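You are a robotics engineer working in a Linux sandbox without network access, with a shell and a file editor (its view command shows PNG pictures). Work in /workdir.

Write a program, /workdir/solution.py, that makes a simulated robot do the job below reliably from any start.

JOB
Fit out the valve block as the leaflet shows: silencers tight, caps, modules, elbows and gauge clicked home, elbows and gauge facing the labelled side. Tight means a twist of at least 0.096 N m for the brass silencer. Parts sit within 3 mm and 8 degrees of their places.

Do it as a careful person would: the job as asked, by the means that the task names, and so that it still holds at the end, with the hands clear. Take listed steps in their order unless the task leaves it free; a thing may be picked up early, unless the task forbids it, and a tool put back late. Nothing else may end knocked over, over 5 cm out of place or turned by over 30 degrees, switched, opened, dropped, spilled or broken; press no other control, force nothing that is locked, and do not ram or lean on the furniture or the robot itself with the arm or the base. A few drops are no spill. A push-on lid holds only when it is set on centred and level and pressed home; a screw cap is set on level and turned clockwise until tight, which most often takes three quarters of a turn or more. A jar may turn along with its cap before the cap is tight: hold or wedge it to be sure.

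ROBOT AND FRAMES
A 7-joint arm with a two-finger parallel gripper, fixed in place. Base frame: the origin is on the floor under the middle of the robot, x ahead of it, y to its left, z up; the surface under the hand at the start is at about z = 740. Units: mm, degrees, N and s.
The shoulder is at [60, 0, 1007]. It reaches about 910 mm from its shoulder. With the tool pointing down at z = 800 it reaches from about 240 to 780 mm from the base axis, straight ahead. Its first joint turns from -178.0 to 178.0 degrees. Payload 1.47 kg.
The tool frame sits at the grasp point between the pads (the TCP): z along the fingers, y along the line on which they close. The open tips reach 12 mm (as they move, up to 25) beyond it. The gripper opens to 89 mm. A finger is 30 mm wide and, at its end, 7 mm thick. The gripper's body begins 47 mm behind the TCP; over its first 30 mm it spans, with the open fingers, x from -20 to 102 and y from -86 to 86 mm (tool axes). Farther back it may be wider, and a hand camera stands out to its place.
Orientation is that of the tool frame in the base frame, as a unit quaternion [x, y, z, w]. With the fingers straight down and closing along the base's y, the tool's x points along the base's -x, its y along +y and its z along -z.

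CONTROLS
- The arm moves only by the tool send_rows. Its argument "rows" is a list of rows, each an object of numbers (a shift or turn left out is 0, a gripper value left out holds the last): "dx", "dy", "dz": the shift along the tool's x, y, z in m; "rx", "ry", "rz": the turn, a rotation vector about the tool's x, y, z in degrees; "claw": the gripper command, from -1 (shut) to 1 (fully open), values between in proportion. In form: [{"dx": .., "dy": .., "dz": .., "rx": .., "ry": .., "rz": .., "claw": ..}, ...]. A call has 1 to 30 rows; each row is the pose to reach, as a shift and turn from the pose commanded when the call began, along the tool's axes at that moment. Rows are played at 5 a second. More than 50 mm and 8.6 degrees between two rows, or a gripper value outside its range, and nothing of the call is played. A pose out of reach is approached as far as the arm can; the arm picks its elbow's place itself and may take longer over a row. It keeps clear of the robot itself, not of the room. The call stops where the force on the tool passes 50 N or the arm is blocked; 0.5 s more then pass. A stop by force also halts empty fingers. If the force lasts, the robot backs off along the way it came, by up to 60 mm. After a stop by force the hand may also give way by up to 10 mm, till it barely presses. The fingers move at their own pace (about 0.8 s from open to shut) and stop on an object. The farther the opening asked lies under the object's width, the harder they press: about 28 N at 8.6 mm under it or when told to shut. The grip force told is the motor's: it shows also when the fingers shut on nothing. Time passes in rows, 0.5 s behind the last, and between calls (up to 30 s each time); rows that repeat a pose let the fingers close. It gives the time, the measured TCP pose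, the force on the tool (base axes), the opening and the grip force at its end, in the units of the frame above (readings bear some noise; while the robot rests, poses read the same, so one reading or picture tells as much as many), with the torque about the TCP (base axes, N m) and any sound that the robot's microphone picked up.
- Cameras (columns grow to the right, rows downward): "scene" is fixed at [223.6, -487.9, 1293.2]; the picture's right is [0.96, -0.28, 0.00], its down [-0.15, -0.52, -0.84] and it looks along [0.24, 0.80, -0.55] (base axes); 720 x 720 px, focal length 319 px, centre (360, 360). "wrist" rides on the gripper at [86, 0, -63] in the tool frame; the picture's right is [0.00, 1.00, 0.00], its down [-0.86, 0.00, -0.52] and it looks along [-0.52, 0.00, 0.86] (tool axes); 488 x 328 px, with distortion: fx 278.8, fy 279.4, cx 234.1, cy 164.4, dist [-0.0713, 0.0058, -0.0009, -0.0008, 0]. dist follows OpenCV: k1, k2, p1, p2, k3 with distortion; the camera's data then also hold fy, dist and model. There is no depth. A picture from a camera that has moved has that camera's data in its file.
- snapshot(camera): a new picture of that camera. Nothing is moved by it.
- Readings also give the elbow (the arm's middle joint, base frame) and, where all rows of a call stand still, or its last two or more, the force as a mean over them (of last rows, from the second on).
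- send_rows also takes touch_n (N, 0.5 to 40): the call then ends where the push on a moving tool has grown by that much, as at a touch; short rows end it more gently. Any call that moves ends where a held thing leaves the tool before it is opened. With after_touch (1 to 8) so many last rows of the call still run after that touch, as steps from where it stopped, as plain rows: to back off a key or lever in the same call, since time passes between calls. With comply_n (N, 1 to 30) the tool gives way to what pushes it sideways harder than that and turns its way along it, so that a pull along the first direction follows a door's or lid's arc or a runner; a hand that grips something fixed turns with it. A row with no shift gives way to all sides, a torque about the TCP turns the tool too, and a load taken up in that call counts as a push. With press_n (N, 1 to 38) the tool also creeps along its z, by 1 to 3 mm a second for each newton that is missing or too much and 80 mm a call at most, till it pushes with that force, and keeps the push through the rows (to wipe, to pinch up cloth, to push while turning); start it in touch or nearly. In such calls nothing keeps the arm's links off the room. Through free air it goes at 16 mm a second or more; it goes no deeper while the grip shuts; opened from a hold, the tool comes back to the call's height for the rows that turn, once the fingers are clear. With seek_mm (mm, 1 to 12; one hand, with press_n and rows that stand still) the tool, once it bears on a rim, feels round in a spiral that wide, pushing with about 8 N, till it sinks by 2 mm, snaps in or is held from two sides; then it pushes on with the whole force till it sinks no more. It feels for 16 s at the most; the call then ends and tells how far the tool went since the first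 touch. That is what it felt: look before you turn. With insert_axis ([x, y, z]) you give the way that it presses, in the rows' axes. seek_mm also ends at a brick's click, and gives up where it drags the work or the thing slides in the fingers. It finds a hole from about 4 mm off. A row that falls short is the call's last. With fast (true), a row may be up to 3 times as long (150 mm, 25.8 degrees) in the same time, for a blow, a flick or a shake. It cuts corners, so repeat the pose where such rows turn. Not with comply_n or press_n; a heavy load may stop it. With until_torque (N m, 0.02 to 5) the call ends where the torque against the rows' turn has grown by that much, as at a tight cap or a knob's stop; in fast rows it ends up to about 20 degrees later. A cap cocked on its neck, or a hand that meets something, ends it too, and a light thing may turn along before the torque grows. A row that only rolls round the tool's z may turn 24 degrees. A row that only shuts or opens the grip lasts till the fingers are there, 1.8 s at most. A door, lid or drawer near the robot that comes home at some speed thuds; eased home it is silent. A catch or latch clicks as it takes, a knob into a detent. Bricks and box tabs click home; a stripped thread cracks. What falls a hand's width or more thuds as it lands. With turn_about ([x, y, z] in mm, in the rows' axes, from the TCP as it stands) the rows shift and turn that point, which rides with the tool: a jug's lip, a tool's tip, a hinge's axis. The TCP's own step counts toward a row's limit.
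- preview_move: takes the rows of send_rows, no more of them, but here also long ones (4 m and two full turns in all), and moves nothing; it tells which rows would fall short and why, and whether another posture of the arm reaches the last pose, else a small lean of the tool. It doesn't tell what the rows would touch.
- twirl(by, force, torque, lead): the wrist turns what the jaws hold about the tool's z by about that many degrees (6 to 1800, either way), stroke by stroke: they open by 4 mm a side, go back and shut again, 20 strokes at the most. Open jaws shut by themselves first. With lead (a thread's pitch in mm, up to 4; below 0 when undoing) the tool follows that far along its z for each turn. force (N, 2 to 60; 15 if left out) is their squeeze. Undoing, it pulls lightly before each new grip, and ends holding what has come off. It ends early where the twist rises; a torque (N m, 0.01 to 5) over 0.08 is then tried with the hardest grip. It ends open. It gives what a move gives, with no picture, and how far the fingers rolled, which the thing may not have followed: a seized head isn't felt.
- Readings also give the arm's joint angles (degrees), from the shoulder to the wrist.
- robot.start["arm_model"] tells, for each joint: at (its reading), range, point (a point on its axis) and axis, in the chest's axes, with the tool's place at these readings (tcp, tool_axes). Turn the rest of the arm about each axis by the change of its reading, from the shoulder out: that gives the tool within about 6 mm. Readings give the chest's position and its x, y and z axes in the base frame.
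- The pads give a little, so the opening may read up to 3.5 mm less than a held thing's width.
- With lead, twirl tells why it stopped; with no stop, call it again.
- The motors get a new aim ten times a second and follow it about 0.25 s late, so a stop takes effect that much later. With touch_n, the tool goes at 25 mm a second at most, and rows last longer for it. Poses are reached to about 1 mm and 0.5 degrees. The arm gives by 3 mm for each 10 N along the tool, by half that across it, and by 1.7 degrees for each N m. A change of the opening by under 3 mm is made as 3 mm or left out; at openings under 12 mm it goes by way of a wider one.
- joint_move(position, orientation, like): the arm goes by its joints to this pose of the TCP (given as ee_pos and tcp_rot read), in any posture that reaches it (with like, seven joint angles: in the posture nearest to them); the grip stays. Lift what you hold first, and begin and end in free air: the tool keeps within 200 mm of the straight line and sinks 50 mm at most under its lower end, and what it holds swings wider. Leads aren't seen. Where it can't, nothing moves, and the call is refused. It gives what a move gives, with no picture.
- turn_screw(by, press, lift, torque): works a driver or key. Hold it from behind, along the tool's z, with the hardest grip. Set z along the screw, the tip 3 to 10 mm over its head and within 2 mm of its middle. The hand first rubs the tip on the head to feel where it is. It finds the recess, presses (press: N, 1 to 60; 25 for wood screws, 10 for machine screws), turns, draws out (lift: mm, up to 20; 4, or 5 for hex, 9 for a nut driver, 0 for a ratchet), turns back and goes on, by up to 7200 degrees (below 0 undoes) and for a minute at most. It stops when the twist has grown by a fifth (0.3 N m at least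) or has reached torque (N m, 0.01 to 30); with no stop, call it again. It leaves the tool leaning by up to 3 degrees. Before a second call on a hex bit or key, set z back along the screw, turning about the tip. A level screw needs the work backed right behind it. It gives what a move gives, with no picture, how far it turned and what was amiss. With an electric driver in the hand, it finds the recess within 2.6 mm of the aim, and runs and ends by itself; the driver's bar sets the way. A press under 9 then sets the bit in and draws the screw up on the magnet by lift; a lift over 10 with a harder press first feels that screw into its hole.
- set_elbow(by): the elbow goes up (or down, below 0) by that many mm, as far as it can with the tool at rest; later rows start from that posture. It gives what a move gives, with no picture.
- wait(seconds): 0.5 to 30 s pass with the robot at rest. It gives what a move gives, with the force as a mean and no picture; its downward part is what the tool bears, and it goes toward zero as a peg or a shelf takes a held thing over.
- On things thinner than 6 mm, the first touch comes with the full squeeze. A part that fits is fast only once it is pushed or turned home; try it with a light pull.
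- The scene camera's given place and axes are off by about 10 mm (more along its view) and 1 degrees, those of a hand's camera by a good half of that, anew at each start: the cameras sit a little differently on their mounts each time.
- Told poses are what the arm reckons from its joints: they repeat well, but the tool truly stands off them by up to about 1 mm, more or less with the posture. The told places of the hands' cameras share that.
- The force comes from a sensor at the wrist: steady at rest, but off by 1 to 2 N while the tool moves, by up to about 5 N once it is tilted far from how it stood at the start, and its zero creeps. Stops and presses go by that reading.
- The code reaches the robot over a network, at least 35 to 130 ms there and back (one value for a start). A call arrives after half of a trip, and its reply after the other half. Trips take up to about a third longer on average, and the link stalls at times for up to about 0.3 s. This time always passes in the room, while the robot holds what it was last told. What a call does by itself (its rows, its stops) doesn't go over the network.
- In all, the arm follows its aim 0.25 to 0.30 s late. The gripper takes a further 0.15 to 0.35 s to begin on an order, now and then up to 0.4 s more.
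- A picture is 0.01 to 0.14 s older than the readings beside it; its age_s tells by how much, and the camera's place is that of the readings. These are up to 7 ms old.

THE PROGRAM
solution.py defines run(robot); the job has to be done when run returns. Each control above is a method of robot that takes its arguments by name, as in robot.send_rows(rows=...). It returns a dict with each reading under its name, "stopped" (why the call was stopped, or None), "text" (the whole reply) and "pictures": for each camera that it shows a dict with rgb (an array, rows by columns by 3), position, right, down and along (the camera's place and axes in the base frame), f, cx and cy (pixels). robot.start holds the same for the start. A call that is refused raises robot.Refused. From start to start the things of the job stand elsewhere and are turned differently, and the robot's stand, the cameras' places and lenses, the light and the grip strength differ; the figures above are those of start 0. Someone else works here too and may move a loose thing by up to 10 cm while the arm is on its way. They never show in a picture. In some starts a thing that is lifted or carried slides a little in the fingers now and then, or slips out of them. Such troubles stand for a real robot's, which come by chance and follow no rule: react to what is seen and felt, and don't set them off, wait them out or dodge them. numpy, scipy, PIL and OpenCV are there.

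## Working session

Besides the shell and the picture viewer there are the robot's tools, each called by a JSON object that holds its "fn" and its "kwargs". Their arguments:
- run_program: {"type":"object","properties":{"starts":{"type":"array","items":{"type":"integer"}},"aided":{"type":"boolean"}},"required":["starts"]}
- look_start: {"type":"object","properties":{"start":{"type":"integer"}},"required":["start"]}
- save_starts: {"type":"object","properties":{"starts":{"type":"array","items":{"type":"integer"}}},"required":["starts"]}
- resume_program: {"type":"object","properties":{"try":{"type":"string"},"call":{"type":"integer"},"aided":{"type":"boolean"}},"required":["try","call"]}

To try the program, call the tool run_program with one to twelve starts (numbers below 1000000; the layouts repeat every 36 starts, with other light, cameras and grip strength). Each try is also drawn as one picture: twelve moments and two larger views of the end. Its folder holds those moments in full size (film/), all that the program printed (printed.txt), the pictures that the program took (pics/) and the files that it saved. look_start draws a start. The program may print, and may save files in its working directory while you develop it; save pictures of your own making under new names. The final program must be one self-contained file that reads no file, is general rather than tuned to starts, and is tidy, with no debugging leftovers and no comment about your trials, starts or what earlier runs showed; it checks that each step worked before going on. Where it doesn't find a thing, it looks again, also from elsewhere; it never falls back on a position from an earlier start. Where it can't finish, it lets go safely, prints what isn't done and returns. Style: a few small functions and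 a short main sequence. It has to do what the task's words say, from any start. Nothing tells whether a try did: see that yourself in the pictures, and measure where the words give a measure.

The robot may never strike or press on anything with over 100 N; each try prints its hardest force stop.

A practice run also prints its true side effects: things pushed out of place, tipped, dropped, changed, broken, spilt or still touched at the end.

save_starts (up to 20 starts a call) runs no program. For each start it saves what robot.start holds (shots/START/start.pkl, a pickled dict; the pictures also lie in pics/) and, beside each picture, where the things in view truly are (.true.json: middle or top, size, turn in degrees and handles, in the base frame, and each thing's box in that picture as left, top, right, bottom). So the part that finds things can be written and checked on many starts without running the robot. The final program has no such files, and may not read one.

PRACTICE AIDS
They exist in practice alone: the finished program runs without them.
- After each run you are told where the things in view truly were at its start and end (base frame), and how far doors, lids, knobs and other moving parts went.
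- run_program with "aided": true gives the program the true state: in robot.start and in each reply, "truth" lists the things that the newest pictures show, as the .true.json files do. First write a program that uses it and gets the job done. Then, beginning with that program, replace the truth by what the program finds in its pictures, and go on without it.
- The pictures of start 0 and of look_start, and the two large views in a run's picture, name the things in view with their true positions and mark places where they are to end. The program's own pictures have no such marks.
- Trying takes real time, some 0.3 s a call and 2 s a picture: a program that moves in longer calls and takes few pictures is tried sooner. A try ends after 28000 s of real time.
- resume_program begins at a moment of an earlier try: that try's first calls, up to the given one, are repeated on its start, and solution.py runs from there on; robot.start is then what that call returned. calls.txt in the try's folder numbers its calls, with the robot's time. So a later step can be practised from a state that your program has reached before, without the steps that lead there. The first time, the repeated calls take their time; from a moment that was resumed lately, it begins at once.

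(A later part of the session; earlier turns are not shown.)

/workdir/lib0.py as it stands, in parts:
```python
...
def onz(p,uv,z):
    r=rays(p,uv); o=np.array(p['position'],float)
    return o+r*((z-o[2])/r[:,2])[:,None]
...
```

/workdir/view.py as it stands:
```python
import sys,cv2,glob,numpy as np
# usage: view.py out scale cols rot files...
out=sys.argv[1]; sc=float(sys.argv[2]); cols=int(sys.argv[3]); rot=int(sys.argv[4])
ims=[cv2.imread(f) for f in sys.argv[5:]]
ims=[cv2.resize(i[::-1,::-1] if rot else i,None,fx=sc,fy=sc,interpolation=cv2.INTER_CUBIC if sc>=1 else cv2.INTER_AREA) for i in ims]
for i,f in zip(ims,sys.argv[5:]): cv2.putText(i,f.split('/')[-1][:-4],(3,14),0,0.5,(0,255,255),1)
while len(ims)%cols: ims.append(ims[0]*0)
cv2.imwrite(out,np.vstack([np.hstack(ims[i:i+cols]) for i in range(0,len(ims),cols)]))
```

View /workdir/tmp/a.png

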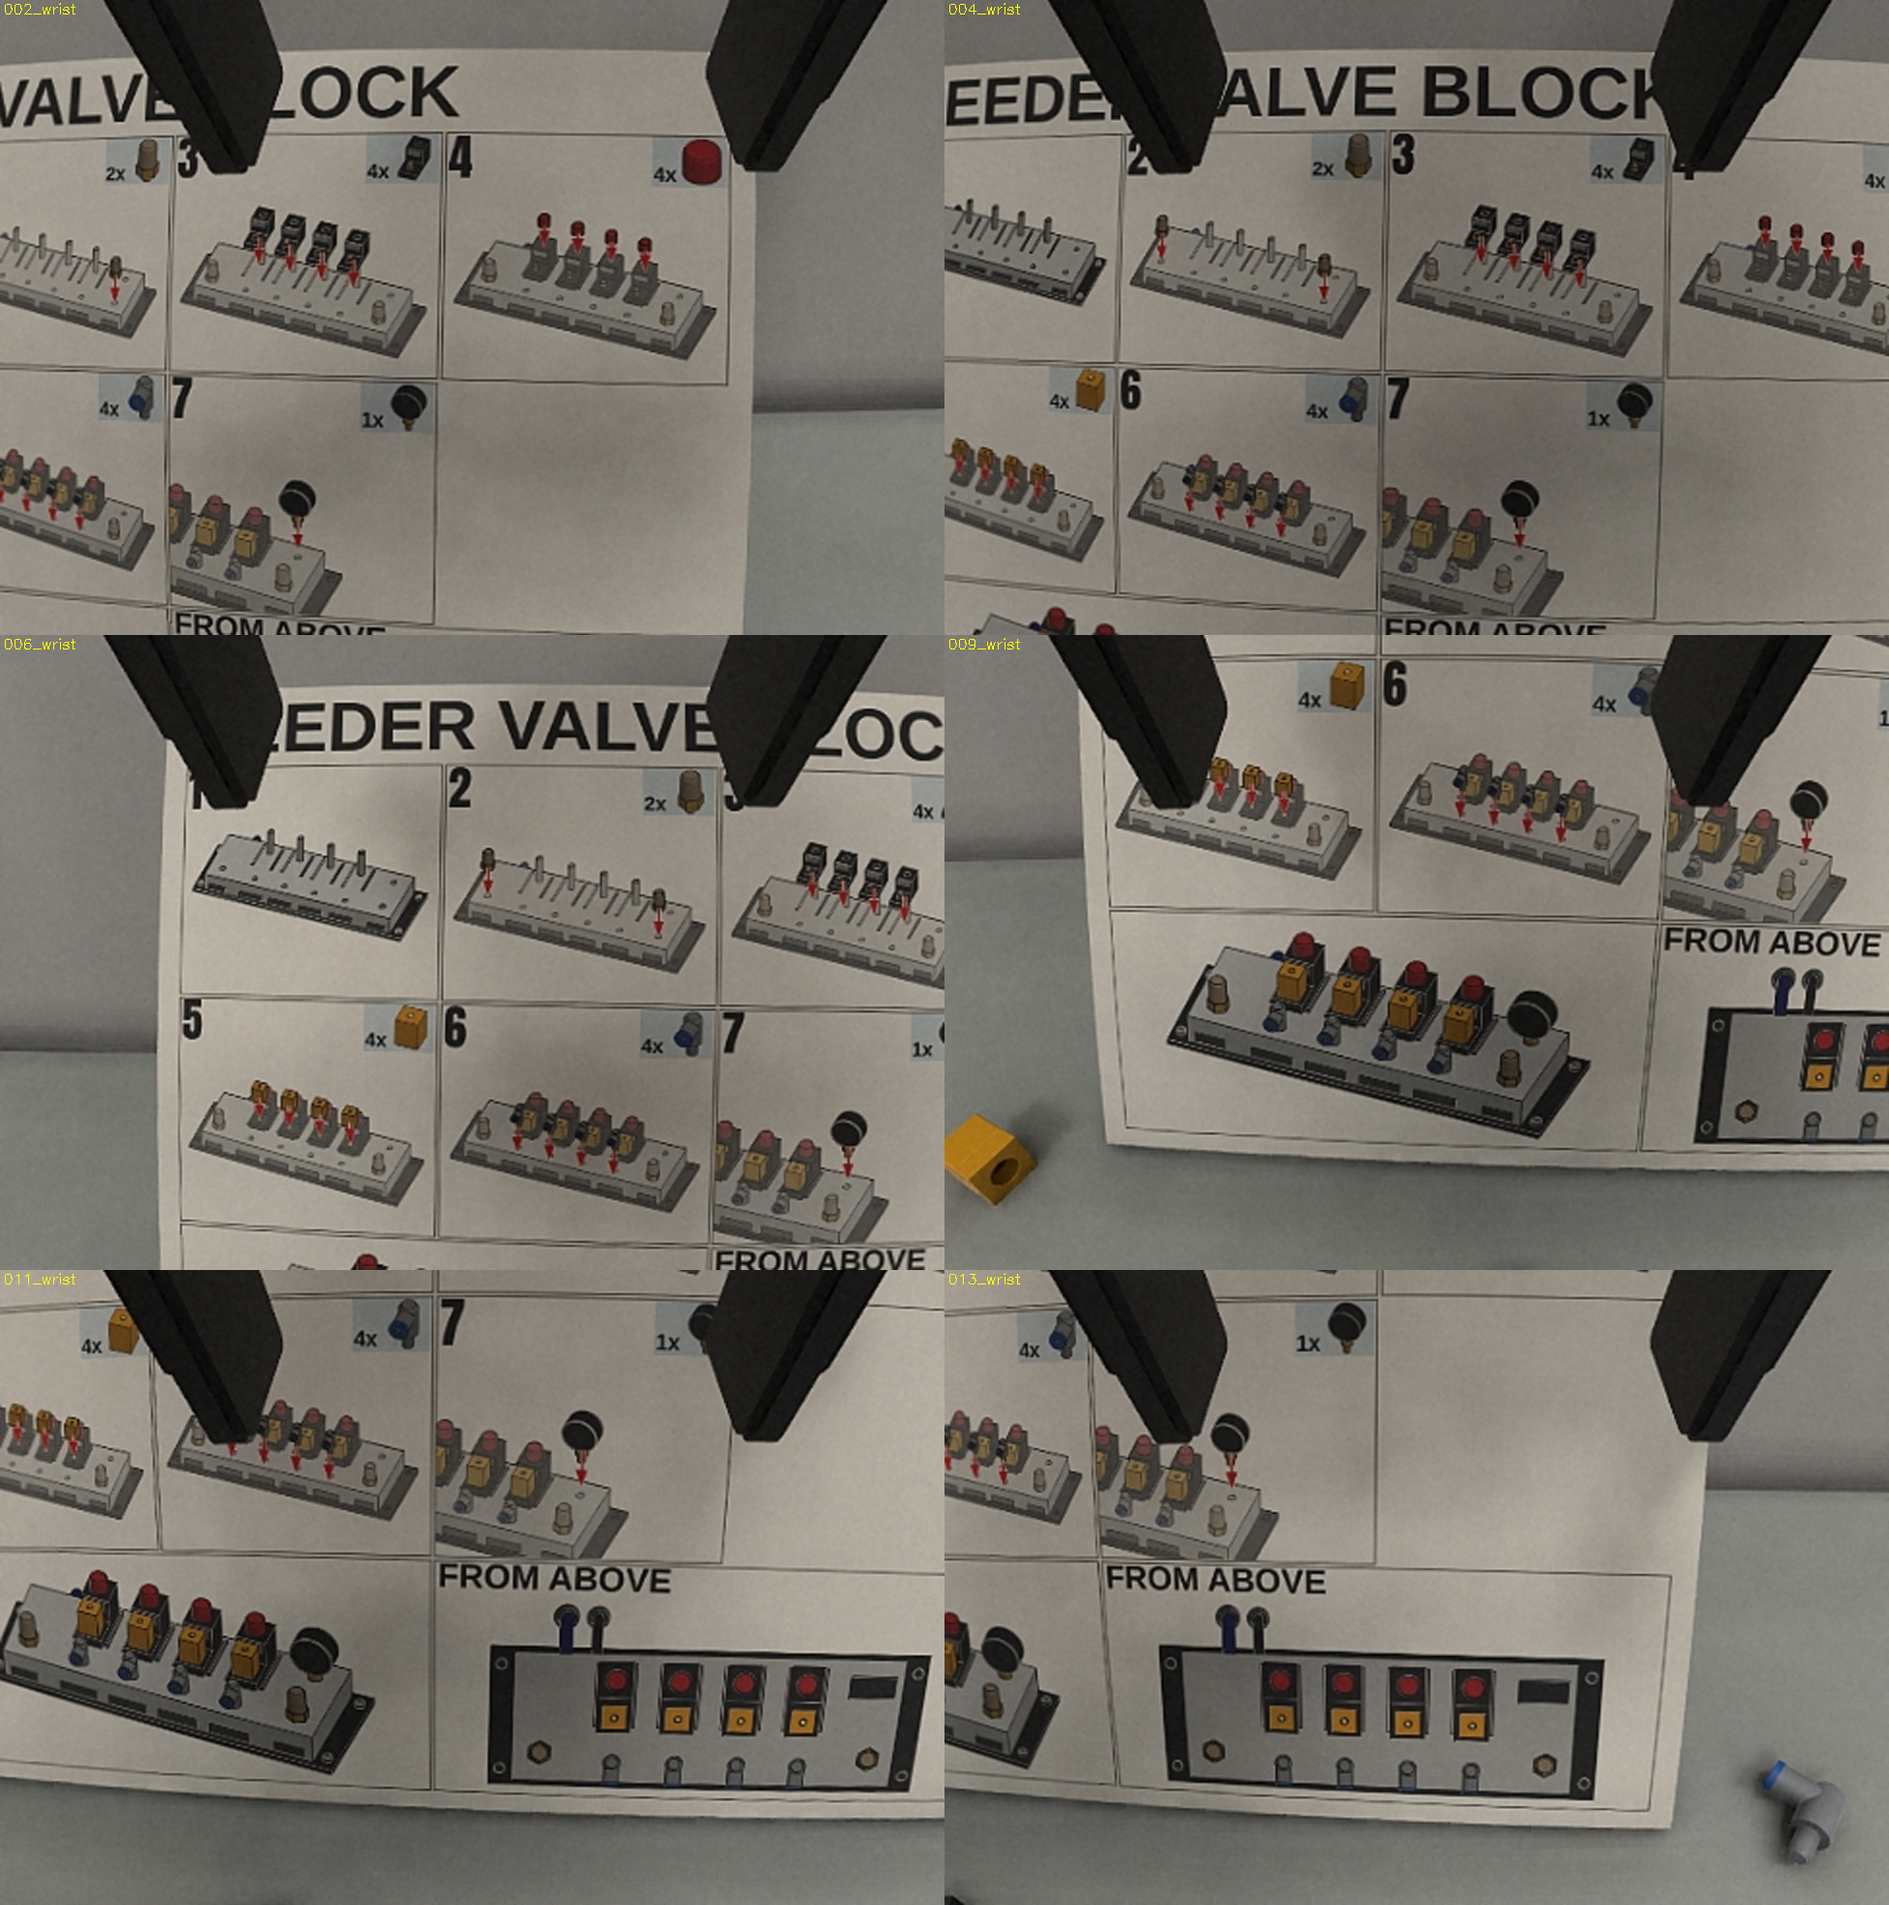

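View /workdir/runs/004_start2/film.png

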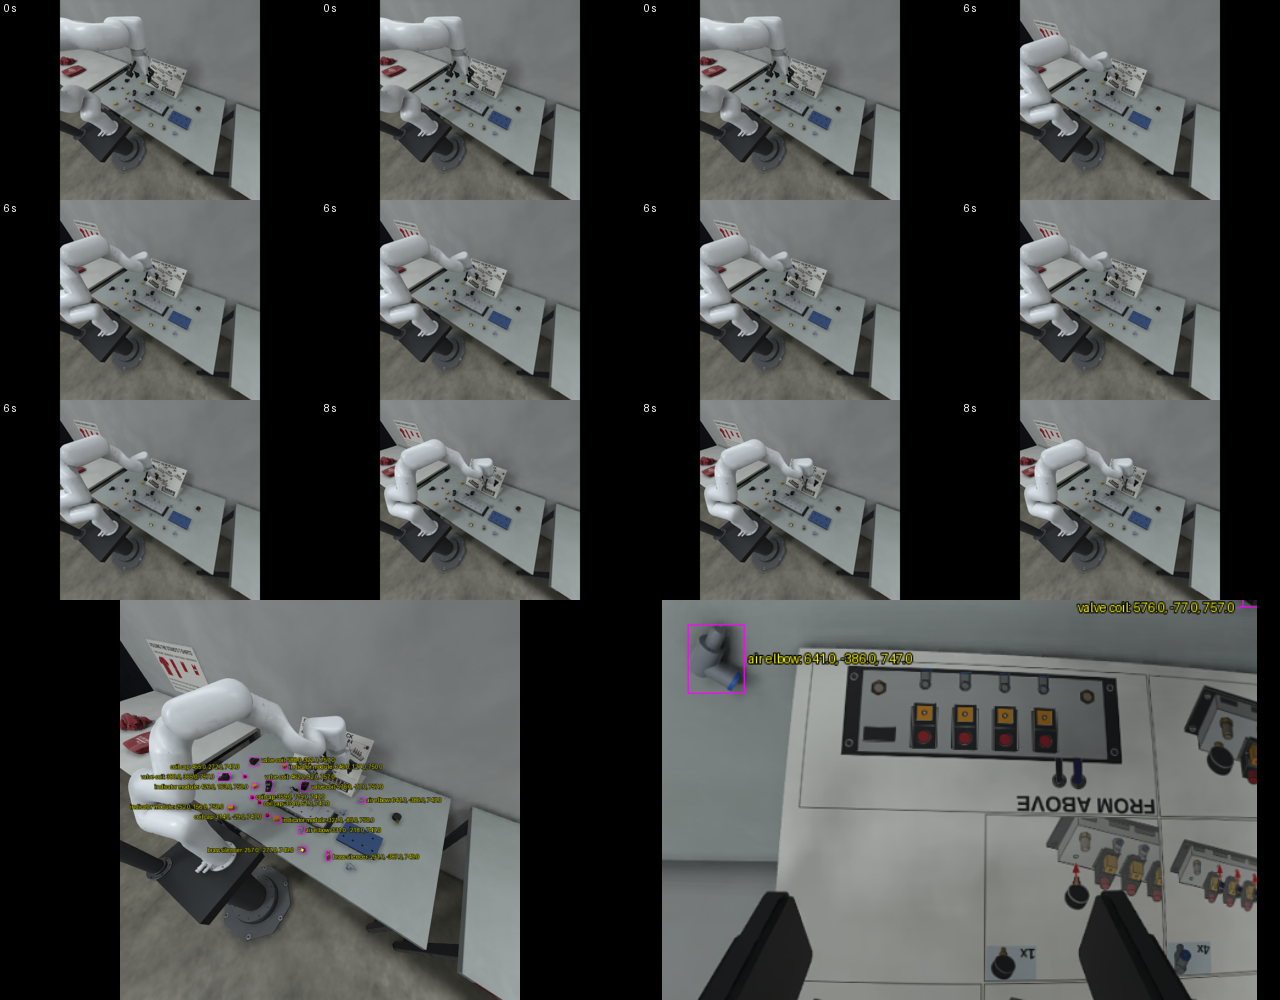

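```bash
cd /workdir; python3 -c "
import pickle
L=pickle.load(open('runs/004_start2/log.pkl','rb'))
for s in L:
    print(s['text'],s['taken']); 
    for t in s['truth']: print('   ',t)
print(L[0]['pictures']['wrist'].keys())
"; head -c 1500 runs/004_start2/printed.txt
```

```text
taken 
    {'name': 'valve coil', 'centre': [462.0, 92.0, 757.0], 'size': [28.0, 60.0, 34.0], 'yaw': -61.0, 'tilt': 0, 'foot_top_z': [740.0, 774.0]}
    {'name': 'valve coil', 'centre': [576.0, -77.0, 757.0], 'size': [28.0, 60.0, 34.0], 'yaw': 104.0, 'tilt': 0, 'foot_top_z': [740.0, 774.0]}
    {'name': 'valve coil', 'centre': [588.0, 322.0, 757.0], 'size': [28.0, 60.0, 34.0], 'yaw': 101.0, 'tilt': 0, 'foot_top_z': [740.0, 774.0]}
    {'name': 'valve coil', 'centre': [380.0, 365.0, 757.0], 'size': [28.0, 60.0, 34.0], 'yaw': -146.0, 'tilt': 0, 'foot_top_z': [740.0, 774.0]}
    {'name': 'brass silencer', 'centre': [257.0, -277.0, 749.0], 'size': [21.0, 18.0, 38.0], 'yaw': -178.0, 'tilt': 93, 'foot_top_z': [739.0, 759.0]}
    {'name': 'brass silencer', 'centre': [291.0, -387.0, 749.0], 'size': [21.0, 18.0, 38.0], 'yaw': 126.0, 'tilt': 93, 'foot_top_z': [739.0, 759.0]}
    {'name': 'coil cap', 'centre': [455.0, 272.0, 747.0], 'size': [18.0, 18.0, 14.0], 'yaw': 59.0, 'tilt': 0, 'foot_top_z': [740.0, 754.0]}
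    {'name': 'coil cap', 'centre': [359.0, 119.0, 747.0], 'size': [18.0, 18.0, 14.0], 'yaw': -9.0, 'tilt': 0, 'foot_top_z': [740.0, 754.0]}
    {'name': 'coil cap', 'centre': [314.0, -29.0, 747.0], 'size': [18.0, 18.0, 14.0], 'yaw': 26.0, 'tilt': 0, 'foot_top_z': [740.0, 754.0]}
    {'name': 'coil cap', 'centre': [354.0, 61.0, 747.0], 'size': [18.0, 18.0, 14.0], 'yaw': 26.0, 'tilt': 0, 'foot_top_z': [740.0, 754.0]}
    {'name': 'indicator module', 'centre': [252.0, 156.0, 750.0], 'size': [20.0, 20.0, 26.0], 'yaw': -55.0, 'tilt': 90, 'foot_top_z': [740.0, 760.0]}
    {'name': 'indicator module', 'centre': [426.0, 163.0, 750.0], 'size': [20.0, 20.0, 26.0], 'yaw': 64.0, 'tilt': 90, 'foot_top_z': [740.0, 760.0]}
    {'name': 'indicator module', 'centre': [321.0, -85.0, 750.0], 'size': [20.0, 20.0, 26.0], 'yaw': 138.0, 'tilt': 90, 'foot_top_z': [740.0, 760.0]}
    {'name': 'indicator module', 'centre': [646.0, 127.0, 750.0], 'size': [20.0, 20.0, 26.0], 'yaw': 66.0, 'tilt': 90, 'foot_top_z': [740.0, 760.0]}
    {'name': 'air elbow', 'centre': [641.0, -386.0, 747.0], 'size': [14.0, 28.0, 36.0], 'yaw': 44.0, 'tilt': 90, 'foot_top_z': [740.0, 754.0]}
    {'name': 'air elbow', 'centre': [331.0, -218.0, 747.0], 'size': [14.0, 28.0, 36.0], 'yaw': 111.0, 'tilt': 90, 'foot_top_z': [740.0, 754.0]}
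taken 
    {'name': 'valve coil', 'centre': [462.0, 92.0, 757.0], 'size': [28.0, 60.0, 34.0], 'yaw': -61.0, 'tilt': 0, 'foot_top_z': [740.0, 774.0]}
    {'name': 'valve coil', 'centre': [576.0, -77.0, 757.0], 'size': [28.0, 60.0, 34.0], 'yaw': 104.0, 'tilt': 0, 'foot_top_z': [740.0, 774.0]}
    {'name': 'valve coil', 'centre': [588.0, 322.0, 757.0], 'size': [28.0, 60.0, 34.0], 'yaw': 101.0, 'tilt': 0, 'foot_top_z': [740.0, 774.0]}
    {'name': 'valve coil', 'centre': [380.0, 365.0, 757.0], 'size': [28.0, 60.0, 34.0], 'yaw': -146.0, 'tilt': 0, 'foot_top_z': [740.0, 774.0]}
    {'name': 'brass silencer', 'centre': [257.0, -277.0, 749.0], 'size': [21.0, 18.0, 38.0], 'yaw': -178.0, 'tilt': 93, 'foot_top_z': [739.0, 759.0]}
    {'name': 'brass silencer', 'centre': [291.0, -387.0, 749.0], 'size': [21.0, 18.0, 38.0], 'yaw': 126.0, 'tilt': 93, 'foot_top_z': [739.0, 759.0]}
    {'name': 'coil cap', 'centre': [455.0, 272.0, 747.0], 'size': [18.0, 18.0, 14.0], 'yaw': 59.0, 'tilt': 0, 'foot_top_z': [740.0, 754.0]}
    {'name': 'coil cap', 'centre': [359.0, 119.0, 747.0], 'size': [18.0, 18.0, 14.0], 'yaw': -9.0, 'tilt': 0, 'foot_top_z': [740.0, 754.0]}
    {'name': 'coil cap', 'centre': [314.0, -29.0, 747.0], 'size': [18.0, 18.0, 14.0], 'yaw': 26.0, 'tilt': 0, 'foot_top_z': [740.0, 754.0]}
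    {'name': 'coil cap', 'centre': [354.0, 61.0, 747.0], 'size': [18.0, 18.0, 14.0], 'yaw': 26.0, 'tilt': 0, 'foot_top_z': [740.0, 754.0]}
    {'name': 'indicator module', 'centre': [252.0, 156.0, 750.0], 'size': [20.0, 20.0, 26.0], 'yaw': -55.0, 'tilt': 90, 'foot_top_z': [740.0, 760.0]}
    {'name': 'indicator module', 'centre': [426.0, 163.0, 750.0], 'size': [20.0, 20.0, 26.0], 'yaw': 64.0, 'tilt': 90, 'foot_top_z': [740.0, 760.0]}
    {'name': 'indicator module', 'centre': [321.0, -85.0, 750.0], 'size': [20.0, 20.0, 26.0], 'yaw': 138.0, 'tilt': 90, 'foot_top_z': [740.0, 760.0]}
    {'name': 'indicator module', 'centre': [646.0, 127.0, 750.0], 'size': [20.0, 20.0, 26.0], 'yaw': 66.0, 'tilt': 90, 'foot_top_z': [740.0, 760.0]}
    {'name': 'air elbow', 'centre': [641.0, -386.0, 747.0], 'size': [14.0, 28.0, 36.0], 'yaw': 44.0, 'tilt': 90, 'foot_top_z': [740.0, 754.0]}
    {'name': 'air elbow', 'centre': [331.0, -218.0, 747.0], 'size': [14.0, 28.0, 36.0], 'yaw': 111.0, 'tilt': 90, 'foot_top_z': [740.0, 754.0]}
taken 
    {'name': 'valve coil', 'centre': [462.0, 92.0, 757.0], 'size': [28.0, 60.0, 34.0], 'yaw': -61.0, 'tilt': 0, 'foot_top_z': [740.0, 774.0]}
    {'name': 'valve coil', 'centre': [576.0, -77.0, 757.0], 'size': [28.0, 60.0, 34.0], 'yaw': 104.0, 'tilt': 0, 'foot_top_z': [740.0, 774.0]}
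    {'name': 'valve coil', 'centre': [588.0, 322.0, 757.0], 'size': [28.0, 60.0, 34.0], 'yaw': 101.0, 'tilt': 0, 'foot_top_z': [740.0, 774.0]}
    {'name': 'valve coil', 'centre': [380.0, 365.0, 757.0], 'size': [28.0, 60.0, 34.0], 'yaw': -146.0, 'tilt': 0, 'foot_top_z': [740.0, 774.0]}
    {'name': 'brass silencer', 'centre': [257.0, -277.0, 749.0], 'size': [21.0, 18.0, 38.0], 'yaw': -178.0, 'tilt': 93, 'foot_top_z': [739.0, 759.0]}
    {'name': 'brass silencer', 'centre': [291.0, -387.0, 749.0], 'size': [21.0, 18.0, 38.0], 'yaw': 126.0, 'tilt': 93, 'foot_top_z': [739.0, 759.0]}
    {'name': 'coil cap', 'centre': [455.0, 272.0, 747.0], 'size': [18.0, 18.0, 14.0], 'yaw': 59.0, 'tilt': 0, 'foot_top_z': [740.0, 754.0]}
    {'name': 'coil cap', 'centre': [359.0, 119.0, 747.0], 'size': [18.0, 18.0, 14.0], 'yaw': -9.0, 'tilt': 0, 'foot_top_z': [740.0, 754.0]}
    {'name': 'coil cap', 'centre': [314.0, -29.0, 747.0], 'size': [18.0, 18.0, 14.0], 'yaw': 26.0, 'tilt': 0, 'foot_top_z': [740.0, 754.0]}
    {'name': 'coil cap', 'centre': [354.0, 61.0, 747.0], 'size': [18.0, 18.0, 14.0], 'yaw': 26.0, 'tilt': 0, 'foot_top_z': [740.0, 754.0]}
    {'name': 'indicator module', 'centre': [252.0, 156.0, 750.0], 'size': [20.0, 20.0, 26.0], 'yaw': -55.0, 'tilt': 90, 'foot_top_z': [740.0, 760.0]}
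    {'name': 'indicator module', 'centre': [426.0, 163.0, 750.0], 'size': [20.0, 20.0, 26.0], 'yaw': 64.0, 'tilt': 90, 'foot_top_z': [740.0, 760.0]}
    {'name': 'indicator module', 'centre': [321.0, -85.0, 750.0], 'size': [20.0, 20.0, 26.0], 'yaw': 138.0, 'tilt': 90, 'foot_top_z': [740.0, 760.0]}
    {'name': 'indicator module', 'centre': [646.0, 127.0, 750.0], 'size': [20.0, 20.0, 26.0], 'yaw': 66.0, 'tilt': 90, 'foot_top_z': [740.0, 760.0]}
    {'name': 'air elbow', 'centre': [641.0, -386.0, 747.0], 'size': [14.0, 28.0, 36.0], 'yaw': 44.0, 'tilt': 90, 'foot_top_z': [740.0, 754.0]}
    {'name': 'air elbow', 'centre': [331.0, -218.0, 747.0], 'size': [14.0, 28.0, 36.0], 'yaw': 111.0, 'tilt': 90, 'foot_top_z': [740.0, 754.0]}
taken 
    {'name': 'valve coil', 'centre': [462.0, 92.0, 757.0], 'size': [28.0, 60.0, 34.0], 'yaw': -61.0, 'tilt': 0, 'foot_top_z': [740.0, 774.0]}
    {'name': 'valve coil', 'centre': [576.0, -77.0, 757.0], 'size': [28.0, 60.0, 34.0], 'yaw': 104.0, 'tilt': 0, 'foot_top_z': [740.0, 774.0]}
    {'name': 'valve coil', 'centre': [588.0, 322.0, 757.0], 'size': [28.0, 60.0, 34.0], 'yaw': 101.0, 'tilt': 0, 'foot_top_z': [740.0, 774.0]}
    {'name': 'valve coil', 'centre': [380.0, 365.0, 757.0], 'size': [28.0, 60.0, 34.0], 'yaw': -146.0, 'tilt': 0, 'foot_top_z': [740.0, 774.0]}
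    {'name': 'brass silencer', 'centre': [257.0, -277.0, 749.0], 'size': [21.0, 18.0, 38.0], 'yaw': -178.0, 'tilt': 93, 'foot_top_z': [739.0, 759.0]}
    {'name': 'brass silencer', 'centre': [291.0, -387.0, 749.0], 'size': [21.0, 18.0, 38.0], 'yaw': 126.0, 'tilt': 93, 'foot_top_z': [739.0, 759.0]}
    {'name': 'coil cap', 'centre': [455.0, 272.0, 747.0], 'size': [18.0, 18.0, 14.0], 'yaw': 59.0, 'tilt': 0, 'foot_top_z': [740.0, 754.0]}
    {'name': 'coil cap', 'centre': [359.0, 119.0, 747.0], 'size': [18.0, 18.0, 14.0], 'yaw': -9.0, 'tilt': 0, 'foot_top_z': [740.0, 754.0]}
    {'name': 'coil cap', 'centre': [314.0, -29.0, 747.0], 'size': [18.0, 18.0, 14.0], 'yaw': 26.0, 'tilt': 0, 'foot_top_z': [740.0, 754.0]}
    {'name': 'coil cap', 'centre': [354.0, 61.0, 747.0], 'size': [18.0, 18.0, 14.0], 'yaw': 26.0, 'tilt': 0, 'foot_top_z': [740.0, 754.0]}
    {'name': 'indicator module', 'centre': [252.0, 156.0, 750.0], 'size': [20.0, 20.0, 26.0], 'yaw': -55.0, 'tilt': 90, 'foot_top_z': [740.0, 760.0]}
    {'name': 'indicator module', 'centre': [426.0, 163.0, 750.0], 'size': [20.0, 20.0, 26.0], 'yaw': 64.0, 'tilt': 90, 'foot_top_z': [740.0, 760.0]}
    {'name': 'indicator module', 'centre': [321.0, -85.0, 750.0], 'size': [20.0, 20.0, 26.0], 'yaw': 138.0, 'tilt': 90, 'foot_top_z': [740.0, 760.0]}
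    {'name': 'indicator module', 'centre': [646.0, 127.0, 750.0], 'size': [20.0, 20.0, 26.0], 'yaw': 66.0, 'tilt': 90, 'foot_top_z': [740.0, 760.0]}
    {'name': 'air elbow', 'centre': [641.0, -386.0, 747.0], 'size': [14.0, 28.0, 36.0], 'yaw': 44.0, 'tilt': 90, 'foot_top_z': [740.0, 754.0]}
    {'name': 'air elbow', 'centre': [331.0, -218.0, 747.0], 'size': [14.0, 28.0, 36.0], 'yaw': 111.0, 'tilt': 90, 'foot_top_z': [740.0, 754.0]}
taken 
    {'name': 'valve coil', 'centre': [462.0, 92.0, 757.0], 'size': [28.0, 60.0, 34.0], 'yaw': -61.0, 'tilt': 0, 'foot_top_z': [740.0, 774.0]}
    {'name': 'valve coil', 'centre': [576.0, -77.0, 757.0], 'size': [28.0, 60.0, 34.0], 'yaw': 104.0, 'tilt': 0, 'foot_top_z': [740.0, 774.0]}
    {'name': 'valve coil', 'centre': [588.0, 322.0, 757.0], 'size': [28.0, 60.0, 34.0], 'yaw': 101.0, 'tilt': 0, 'foot_top_z': [740.0, 774.0]}
    {'name': 'valve coil', 'centre': [380.0, 365.0, 757.0], 'size': [28.0, 60.0, 34.0], 'yaw': -146.0, 'tilt': 0, 'foot_top_z': [740.0, 774.0]}
    {'name': 'brass silencer', 'centre': [257.0, -277.0, 749.0], 'size': [21.0, 18.0, 38.0], 'yaw': -178.0, 'tilt': 93, 'foot_top_z': [739.0, 759.0]}
    {'name': 'brass silencer', 'centre': [291.0, -387.0, 749.0], 'size': [21.0, 18.0, 38.0], 'yaw': 126.0, 'tilt': 93, 'foot_top_z': [739.0, 759.0]}
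    {'name': 'coil cap', 'centre': [455.0, 272.0, 747.0], 'size': [18.0, 18.0, 14.0], 'yaw': 59.0, 'tilt': 0, 'foot_top_z': [740.0, 754.0]}
    {'name': 'coil cap', 'centre': [359.0, 119.0, 747.0], 'size': [18.0, 18.0, 14.0], 'yaw': -9.0, 'tilt': 0, 'foot_top_z': [740.0, 754.0]}
    {'name': 'coil cap', 'centre': [314.0, -29.0, 747.0], 'size': [18.0, 18.0, 14.0], 'yaw': 26.0, 'tilt': 0, 'foot_top_z': [740.0, 754.0]}
    {'name': 'coil cap', 'centre': [354.0, 61.0, 747.0], 'size': [18.0, 18.0, 14.0], 'yaw': 26.0, 'tilt': 0, 'foot_top_z': [740.0, 754.0]}
    {'name': 'indicator module', 'centre': [252.0, 156.0, 750.0], 'size': [20.0, 20.0, 26.0], 'yaw': -55.0, 'tilt': 90, 'foot_top_z': [740.0, 760.0]}
    {'name': 'indicator module', 'centre': [426.0, 163.0, 750.0], 'size': [20.0, 20.0, 26.0], 'yaw': 64.0, 'tilt': 90, 'foot_top_z': [740.0, 760.0]}
    {'name': 'indicator module', 'centre': [321.0, -85.0, 750.0], 'size': [20.0, 20.0, 26.0], 'yaw': 138.0, 'tilt': 90, 'foot_top_z': [740.0, 760.0]}
    {'name': 'indicator module', 'centre': [646.0, 127.0, 750.0], 'size': [20.0, 20.0, 26.0], 'yaw': 66.0, 'tilt': 90, 'foot_top_z': [740.0, 760.0]}
    {'name': 'air elbow', 'centre': [641.0, -386.0, 747.0], 'size': [14.0, 28.0, 36.0], 'yaw': 44.0, 'tilt': 90, 'foot_top_z': [740.0, 754.0]}
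    {'name': 'air elbow', 'centre': [331.0, -218.0, 747.0], 'size': [14.0, 28.0, 36.0], 'yaw': 111.0, 'tilt': 90, 'foot_top_z': [740.0, 754.0]}
taken 
    {'name': 'valve coil', 'centre': [462.0, 92.0, 757.0], 'size': [28.0, 60.0, 34.0], 'yaw': -61.0, 'tilt': 0, 'foot_top_z': [740.0, 774.0]}
    {'name': 'valve coil', 'centre': [576.0, -77.0, 757.0], 'size': [28.0, 60.0, 34.0], 'yaw': 104.0, 'tilt': 0, 'foot_top_z': [740.0, 774.0]}
    {'name': 'valve coil', 'centre': [588.0, 322.0, 757.0], 'size': [28.0, 60.0, 34.0], 'yaw': 101.0, 'tilt': 0, 'foot_top_z': [740.0, 774.0]}
    {'name': 'valve coil', 'centre': [380.0, 365.0, 757.0], 'size': [28.0, 60.0, 34.0], 'yaw': -146.0, 'tilt': 0, 'foot_top_z': [740.0, 774.0]}
    {'name': 'brass silencer', 'centre': [257.0, -277.0, 749.0], 'size': [21.0, 18.0, 38.0], 'yaw': -178.0, 'tilt': 93, 'foot_top_z': [739.0, 759.0]}
    {'name': 'brass silencer', 'centre': [291.0, -387.0, 749.0], 'size': [21.0, 18.0, 38.0], 'yaw': 126.0, 'tilt': 93, 'foot_top_z': [739.0, 759.0]}
    {'name': 'coil cap', 'centre': [455.0, 272.0, 747.0], 'size': [18.0, 18.0, 14.0], 'yaw': 59.0, 'tilt': 0, 'foot_top_z': [740.0, 754.0]}
    {'name': 'coil cap', 'centre': [359.0, 119.0, 747.0], 'size': [18.0, 18.0, 14.0], 'yaw': -9.0, 'tilt': 0, 'foot_top_z': [740.0, 754.0]}
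    {'name': 'coil cap', 'centre': [314.0, -29.0, 747.0], 'size': [18.0, 18.0, 14.0], 'yaw': 26.0, 'tilt': 0, 'foot_top_z': [740.0, 754.0]}
    {'name': 'coil cap', 'centre': [354.0, 61.0, 747.0], 'size': [18.0, 18.0, 14.0], 'yaw': 26.0, 'tilt': 0, 'foot_top_z': [740.0, 754.0]}
    {'name': 'indicator module', 'centre': [252.0, 156.0, 750.0], 'size': [20.0, 20.0, 26.0], 'yaw': -55.0, 'tilt': 90, 'foot_top_z': [740.0, 760.0]}
    {'name': 'indicator module', 'centre': [426.0, 163.0, 750.0], 'size': [20.0, 20.0, 26.0], 'yaw': 64.0, 'tilt': 90, 'foot_top_z': [740.0, 760.0]}
    {'name': 'indicator module', 'centre': [321.0, -85.0, 750.0], 'size': [20.0, 20.0, 26.0], 'yaw': 138.0, 'tilt': 90, 'foot_top_z': [740.0, 760.0]}
    {'name': 'indicator module', 'centre': [646.0, 127.0, 750.0], 'size': [20.0, 20.0, 26.0], 'yaw': 66.0, 'tilt': 90, 'foot_top_z': [740.0, 760.0]}
    {'name': 'air elbow', 'centre': [641.0, -386.0, 747.0], 'size': [14.0, 28.0, 36.0], 'yaw': 44.0, 'tilt': 90, 'foot_top_z': [740.0, 754.0]}
    {'name': 'air elbow', 'centre': [331.0, -218.0, 747.0], 'size': [14.0, 28.0, 36.0], 'yaw': 111.0, 'tilt': 90, 'foot_top_z': [740.0, 754.0]}
dict_keys(['position', 'right', 'down', 'along', 'f', 'cx', 'cy', 'fy', 'dist', 'model', 'age_s', 'rgb'])
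[{'name': 'valve coil', 'centre': [462.0, 92.0, 757.0], 'size': [28.0, 60.0, 34.0], 'yaw': -61.0, 'tilt': 0, 'foot_top_z': [740.0, 774.0]}, {'name': 'valve coil', 'centre': [576.0, -77.0, 757.0], 'size': [28.0, 60.0, 34.0], 'yaw': 104.0, 'tilt': 0, 'foot_top_z': [740.0, 774.0]}, {'name': 'valve coil', 'centre': [588.0, 322.0, 757.0], 'size': [28.0, 60.0, 34.0], 'yaw': 101.0, 'tilt': 0, 'foot_top_z': [740.0, 774.0]}, {'name': 'valve coil', 'centre': [380.0, 365.0, 757.0], 'size': [28.0, 60.0, 34.0], 'yaw': -146.0, 'tilt': 0, 'foot_top_z': [740.0, 774.0]}, {'name': 'brass silencer', 'centre': [257.0, -277.0, 749.0], 'size': [21.0, 18.0, 38.0], 'yaw': -178.0, 'tilt': 93, 'foot_top_z': [739.0, 759.0]}, {'name': 'brass silencer', 'centre': [291.0, -387.0, 749.0], 'size': [21.0, 18.0, 38.0], 'yaw': 126.0, 'tilt': 93, 'foot_top_z': [739.0, 759.0]}, {'name': 'coil cap', 'centre': [455.0, 272.0, 747.0], 'size': [18.0, 18.0, 14.0], 'yaw': 59.0, 'tilt': 0, 'foot_top_z': [740.0, 754.0]}, {'name': 'coil cap', 'centre': [359.0, 119.0, 747.0], 'size': [18.0, 18.0, 14.0], 'yaw': -9.0, 'tilt': 0, 'foot_top_z': [740.0, 754.0]}, {'name': 'coil cap', 'centre': [314.0, -29.0, 747.0], 'size': [18.0, 18.0, 14.0], 'yaw': 26.0, 'tilt': 0, 'foot_top_z': [740.0, 754.0]}, {'name': 'coil cap', 'centre': [354.0, 61.0, 747.0], 'size': [18.0, 18.0, 14.0], 'yaw': 26.0, 'tilt': 0, 'foot_top_z': [740.0, 754.0]}, {'name': 'indicator module', 'centre': [252.0, 156.0, 750.0], 'size': [20.0, 20.0, 26.0], 'yaw': -5
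```

```bash
cd /workdir; cat > solution.py <<'EOF'
import numpy as np, cv2, pickle
from scipy.spatial.transform import Rotation as Rot
CAM_P=np.array([86.,0,-63]); CAM_R=np.array([[0,1,0],[-0.855,0,-0.5187],[-0.5187,0,0.855]]).T
def unit(v): v=np.asarray(v,float); return v/np.linalg.norm(v)
def Rdown(yaw,pitch=0):
    # yaw: heading the camera looks toward; pitch>0: fingers lean toward that heading
    return (Rot.from_euler('z',yaw,degrees=True)*Rot.from_euler('y',180-pitch,degrees=True)).as_matrix()
def run(robot):
    log=[]
    def look(name,target,yaw,pitch,dist):
        R=Rdown(yaw,pitch); a=R@CAM_R[:,2]
        p=np.array(target,float)-a*dist-R@CAM_P
        try:
            r=robot.joint_move(position=p.tolist(),orientation=Rot.from_matrix(R).as_quat().tolist())
        except robot.Refused as e:
            print('refused',name,yaw,e); return
        r=robot.wait(seconds=0.5)
        s=robot.snapshot(camera='wrist'); log.append((name,r,s['pictures']['wrist']))
        print(name,yaw,pitch,np.round(p),r['ee_pos'],r['joint angles'])
    for y in (-40,-150,-260):
        look('block',(450,y,775),0,-25,190)
    for y in (-260,-150,-40):
        look('block',(420,y,775),0,25,170)
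    look('block',(450,-280,775),90,10,190)
    look('block',(450,-280,775),-90,10,190)
    look('plate',(440,-460,750),0,-25,190)
    look('plate',(440,-460,750),0,20,190)
    look('plate',(440,-460,750),-90,20,190)
    for yaw in (-90,-30,30): look('sil',(291,-387,749),yaw,0,125)
    for yaw in (30,-30,-90): look('elbow',(331,-218,747),yaw,0,135)
    for yaw in (-45,45): look('module',(321,-85,750),yaw,0,130)
    for yaw in (45,): look('cap',(359,119,747),yaw,0,125)
    for yaw in (120,30,-60): look('coil',(380,365,757),yaw,0,135)
    for yaw in (-30,60,150): look('module',(426,163,750),yaw,0,135)
    pickle.dump(log,open('log.pkl','wb'))
EOF
python3 -c "
from lib0 import *
d=pickle.load(open('shots/2/start.pkl','rb'));p=d['pictures']['wrist']
print(onz(p,[(31,202)],750))
"
```

```text
[[ 642.47484665 -585.37204047  750.        ]]
```

{"fn": "run_program", "kwargs": {"starts": [2]}}

```text
start 2: the program ran to its end; ended at 103 s after 78 calls; force stops 0; side effects: none; picture: runs/005_start2/film.png
truly, at the start (base frame, mm): valve coil middle [462.0, 92.0, 757.0], turned -61.0 degrees; valve coil middle [576.0, -77.0, 757.0], turned 104.0 degrees; valve coil middle [588.0, 322.0, 757.0], turned 101.0 degrees; valve coil middle [380.0, 365.0, 757.0], turned -146.0 degrees; brass silencer middle [257.0, -277.0, 749.0], turned -178.0 degrees; brass silencer middle [291.0, -387.0, 749.0], turned 126.0 degrees; coil cap middle [455.0, 272.0, 747.0], turned 59.0 degrees; coil cap middle [359.0, 119.0, 747.0], turned -9.0 degrees; coil cap middle [314.0, -29.0, 747.0], turned 26.0 degrees; coil cap middle [354.0, 61.0, 747.0], turned 26.0 degrees; indicator module middle [252.0, 156.0, 750.0], turned -55.0 degrees; indicator module middle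 [426.0, 163.0, 750.0], turned 64.0 degrees; indicator module middle [321.0, -85.0, 750.0], turned 138.0 degrees; indicator module middle [646.0, 127.0, 750.0], turned 66.0 degrees; air elbow middle [641.0, -386.0, 747.0], turned 44.0 degrees; air elbow middle [331.0, -218.0, 747.0], turned 111.0 degrees
truly, at the end (base frame, mm): valve coil middle [462.0, 92.0, 757.0], turned -61.0 degrees; valve coil middle [576.0, -77.0, 757.0], turned 104.0 degrees; valve coil middle [588.0, 322.0, 757.0], turned 101.0 degrees; valve coil middle [380.0, 365.0, 757.0], turned -146.0 degrees; brass silencer middle [257.0, -277.0, 749.0], turned -178.0 degrees; brass silencer middle [291.0, -387.0, 749.0], turned 126.0 degrees; coil cap middle [455.0, 272.0, 747.0], turned 59.0 degrees; coil cap middle [359.0, 119.0, 747.0], turned -9.0 degrees; coil cap middle [314.0, -30.0, 747.0], turned 26.0 degrees; coil cap middle [354.0, 61.0, 747.0], turned 26.0 degrees; indicator module middle [252.0, 156.0, 750.0], turned -55.0 degrees; indicator module middle [460.0, 217.0, 750.0], turned 42.0 degrees; indicator module middle [338.0, -110.0, 750.0], turned 124.0 degrees; indicator module middle [646.0, 127.0, 750.0], turned 66.0 degrees; air elbow middle [641.0, -386.0, 747.0], turned 44.0 degrees; air elbow middle [331.0, -218.0, 747.0], turned 111.0 degrees
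111.1, 128.7]
block 0 -25 [ 481. -150.  870.] [481.0, -149.1, 870.2] [-135.9, -77.3, 84.9, 99.9, 55.1, 106.0, 119.7]
block 0 -25 [ 481. -260.  870.] [480.8, -259.0, 870.4] [-152.9, -70.9, 92.9, 90.6, 48.7, 98.6, 116.4]
block 0 25 [ 383. -260.  849.] [383.4, -260.0, 849.0] [-108.9, -14.8, 66.9, 148.9, 64.0, 33.3, 85.4]
block 0 25 [ 383. -150.  849.] [383.4, -150.3, 849.5] [-83.0, -35.6, 59.8, 161.3, 78.1, 40.3, 93.3]
block 0 25 [383. -40. 849.] [383.6, -40.1, 849.1] [-33.0, -32.0, 39.1, 171.1, 63.4, 18.8, 127.8]
block 90 10 [ 450. -310.  871.] [450.4, -310.3, 871.2] [-70.8, 19.2, 32.0, 111.4, -2.8, 58.9, 52.0]
block -90 10 [ 450. -250.  871.] [450.5, -250.5, 870.8] [-45.2, 3.7, 15.6, 131.3, -15.0, 41.2, -108.6]
plate 0 -25 [ 471. -460.  845.] [471.1, -460.6, 845.7] [-22.8, 61.0, -40.6, 54.0, 15.5, 90.1, 126.7]
plate 0 20 [ 394. -460.  839.] [394.2, -460.1, 839.5] [-56.3, 22.1, -2.1, 113.7, 29.7, 37.2, 99.1]
plate -90 20 [ 440. -414.  839.] [439.3, -415.2, 839.3] [-87.4, 28.2, 47.1, 115.7, -55.0, 42.8, -95.0]
sil -90 0 [ 291. -408.  793.] [290.6, -408.3, 792.9] [-113.5, 26.9, 53.6, 126.9, -33.6, 41.3, -126.7]
sil -30 0 [ 309. -398.  793.] [309.4, -397.6, 792.8] [-130.4, 65.3, 83.3, 122.4, -71.7, 71.7, -162.4]
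sil 30 0 [ 309. -376.  793.] [308.7, -376.5, 792.6] [-114.0, 25.4, 57.3, 130.6, -34.1, 40.4, 118.0]
elbow 30 0 [ 345. -210.  799.] [344.3, -210.1, 799.2] [-81.8, -4.1, 46.1, 152.4, 6.1, 30.8, 109.0]
elbow -30 0 [ 345. -226.  799.] [344.4, -226.6, 799.2] [-128.5, -83.0, 84.4, 143.3, 81.5, 87.8, 118.0]
elbow -90 0 [ 331. -234.  799.] [330.6, -234.5, 799.7] [-134.4, 54.5, 92.0, 145.8, -66.9, 62.3, -83.7]
module -45 0 [334. -98. 798.] [333.5, -98.8, 798.1] [-126.0, 66.7, 99.0, 158.0, -72.8, 71.8, -104.0]
module 45 0 [334. -72. 798.] [334.0, -72.2, 798.3] [-83.7, -54.8, 78.3, 160.4, 66.3, 60.7, 73.3]
cap 45 0 [374. 134. 791.] [374.7, 133.3, 790.5] [-61.5, -59.8, 87.8, 148.6, 71.4, 65.6, 108.3]
coil 120 0 [372. 379. 809.] [372.8, 378.3, 809.4] [-75.5, -30.6, 123.2, 121.2, 35.5, 46.8, 85.6]
coil 30 0 [394. 373. 809.] [394.0, 372.7, 809.1] [-1.2, 29.5, 52.1, 119.6, -32.8, 45.8, -139.0]
coil -60 0 [388. 351. 809.] [388.7, 350.9, 809.0] [41.3, 16.0, 5.6, 125.3, -2.5, 39.1, -71.2]
module -30 0 [440. 155. 802.] [439.8, 154.9, 802.2] [-2.6, 6.3, 24.4, 141.1, -4.4, 33.0, -124.3]
module 60 0 [434. 177. 802.] [434.6, 177.2, 802.3] [91.2, 16.1, -64.7, 139.0, 24.9, 36.9, 126.8]
module 150 0 [412. 171. 802.] [412.2, 171.6, 802.7] [25.4, 2.9, 0.6, 144.6, -0.2, 32.7, 56.1]
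```

```bash
cd /workdir; python3 - <<'EOF'
import pickle,cv2
L=pickle.load(open('runs/005_start2/log.pkl','rb'))
for i,(n,r,p) in enumerate(L): cv2.imwrite(f'tmp/e{i:02d}.png',p['rgb'][...,::-1])
print([(i,l[0]) for i,l in enumerate(L)])
EOF
python3 view.py tmp/a.png 1.9 2 1 tmp/e0[0-7].png; python3 view.py tmp/b.png 1.3 3 1 tmp/e0[89].png tmp/e1?.png tmp/e2[0-5].png
```

```text
[(0, 'block'), (1, 'block'), (2, 'block'), (3, 'block'), (4, 'block'), (5, 'block'), (6, 'block'), (7, 'block'), (8, 'plate'), (9, 'plate'), (10, 'plate'), (11, 'sil'), (12, 'sil'), (13, 'sil'), (14, 'elbow'), (15, 'elbow'), (16, 'elbow'), (17, 'module'), (18, 'module'), (19, 'cap'), (20, 'coil'), (21, 'coil'), (22, 'coil'), (23, 'module'), (24, 'module'), (25, 'module')]
```

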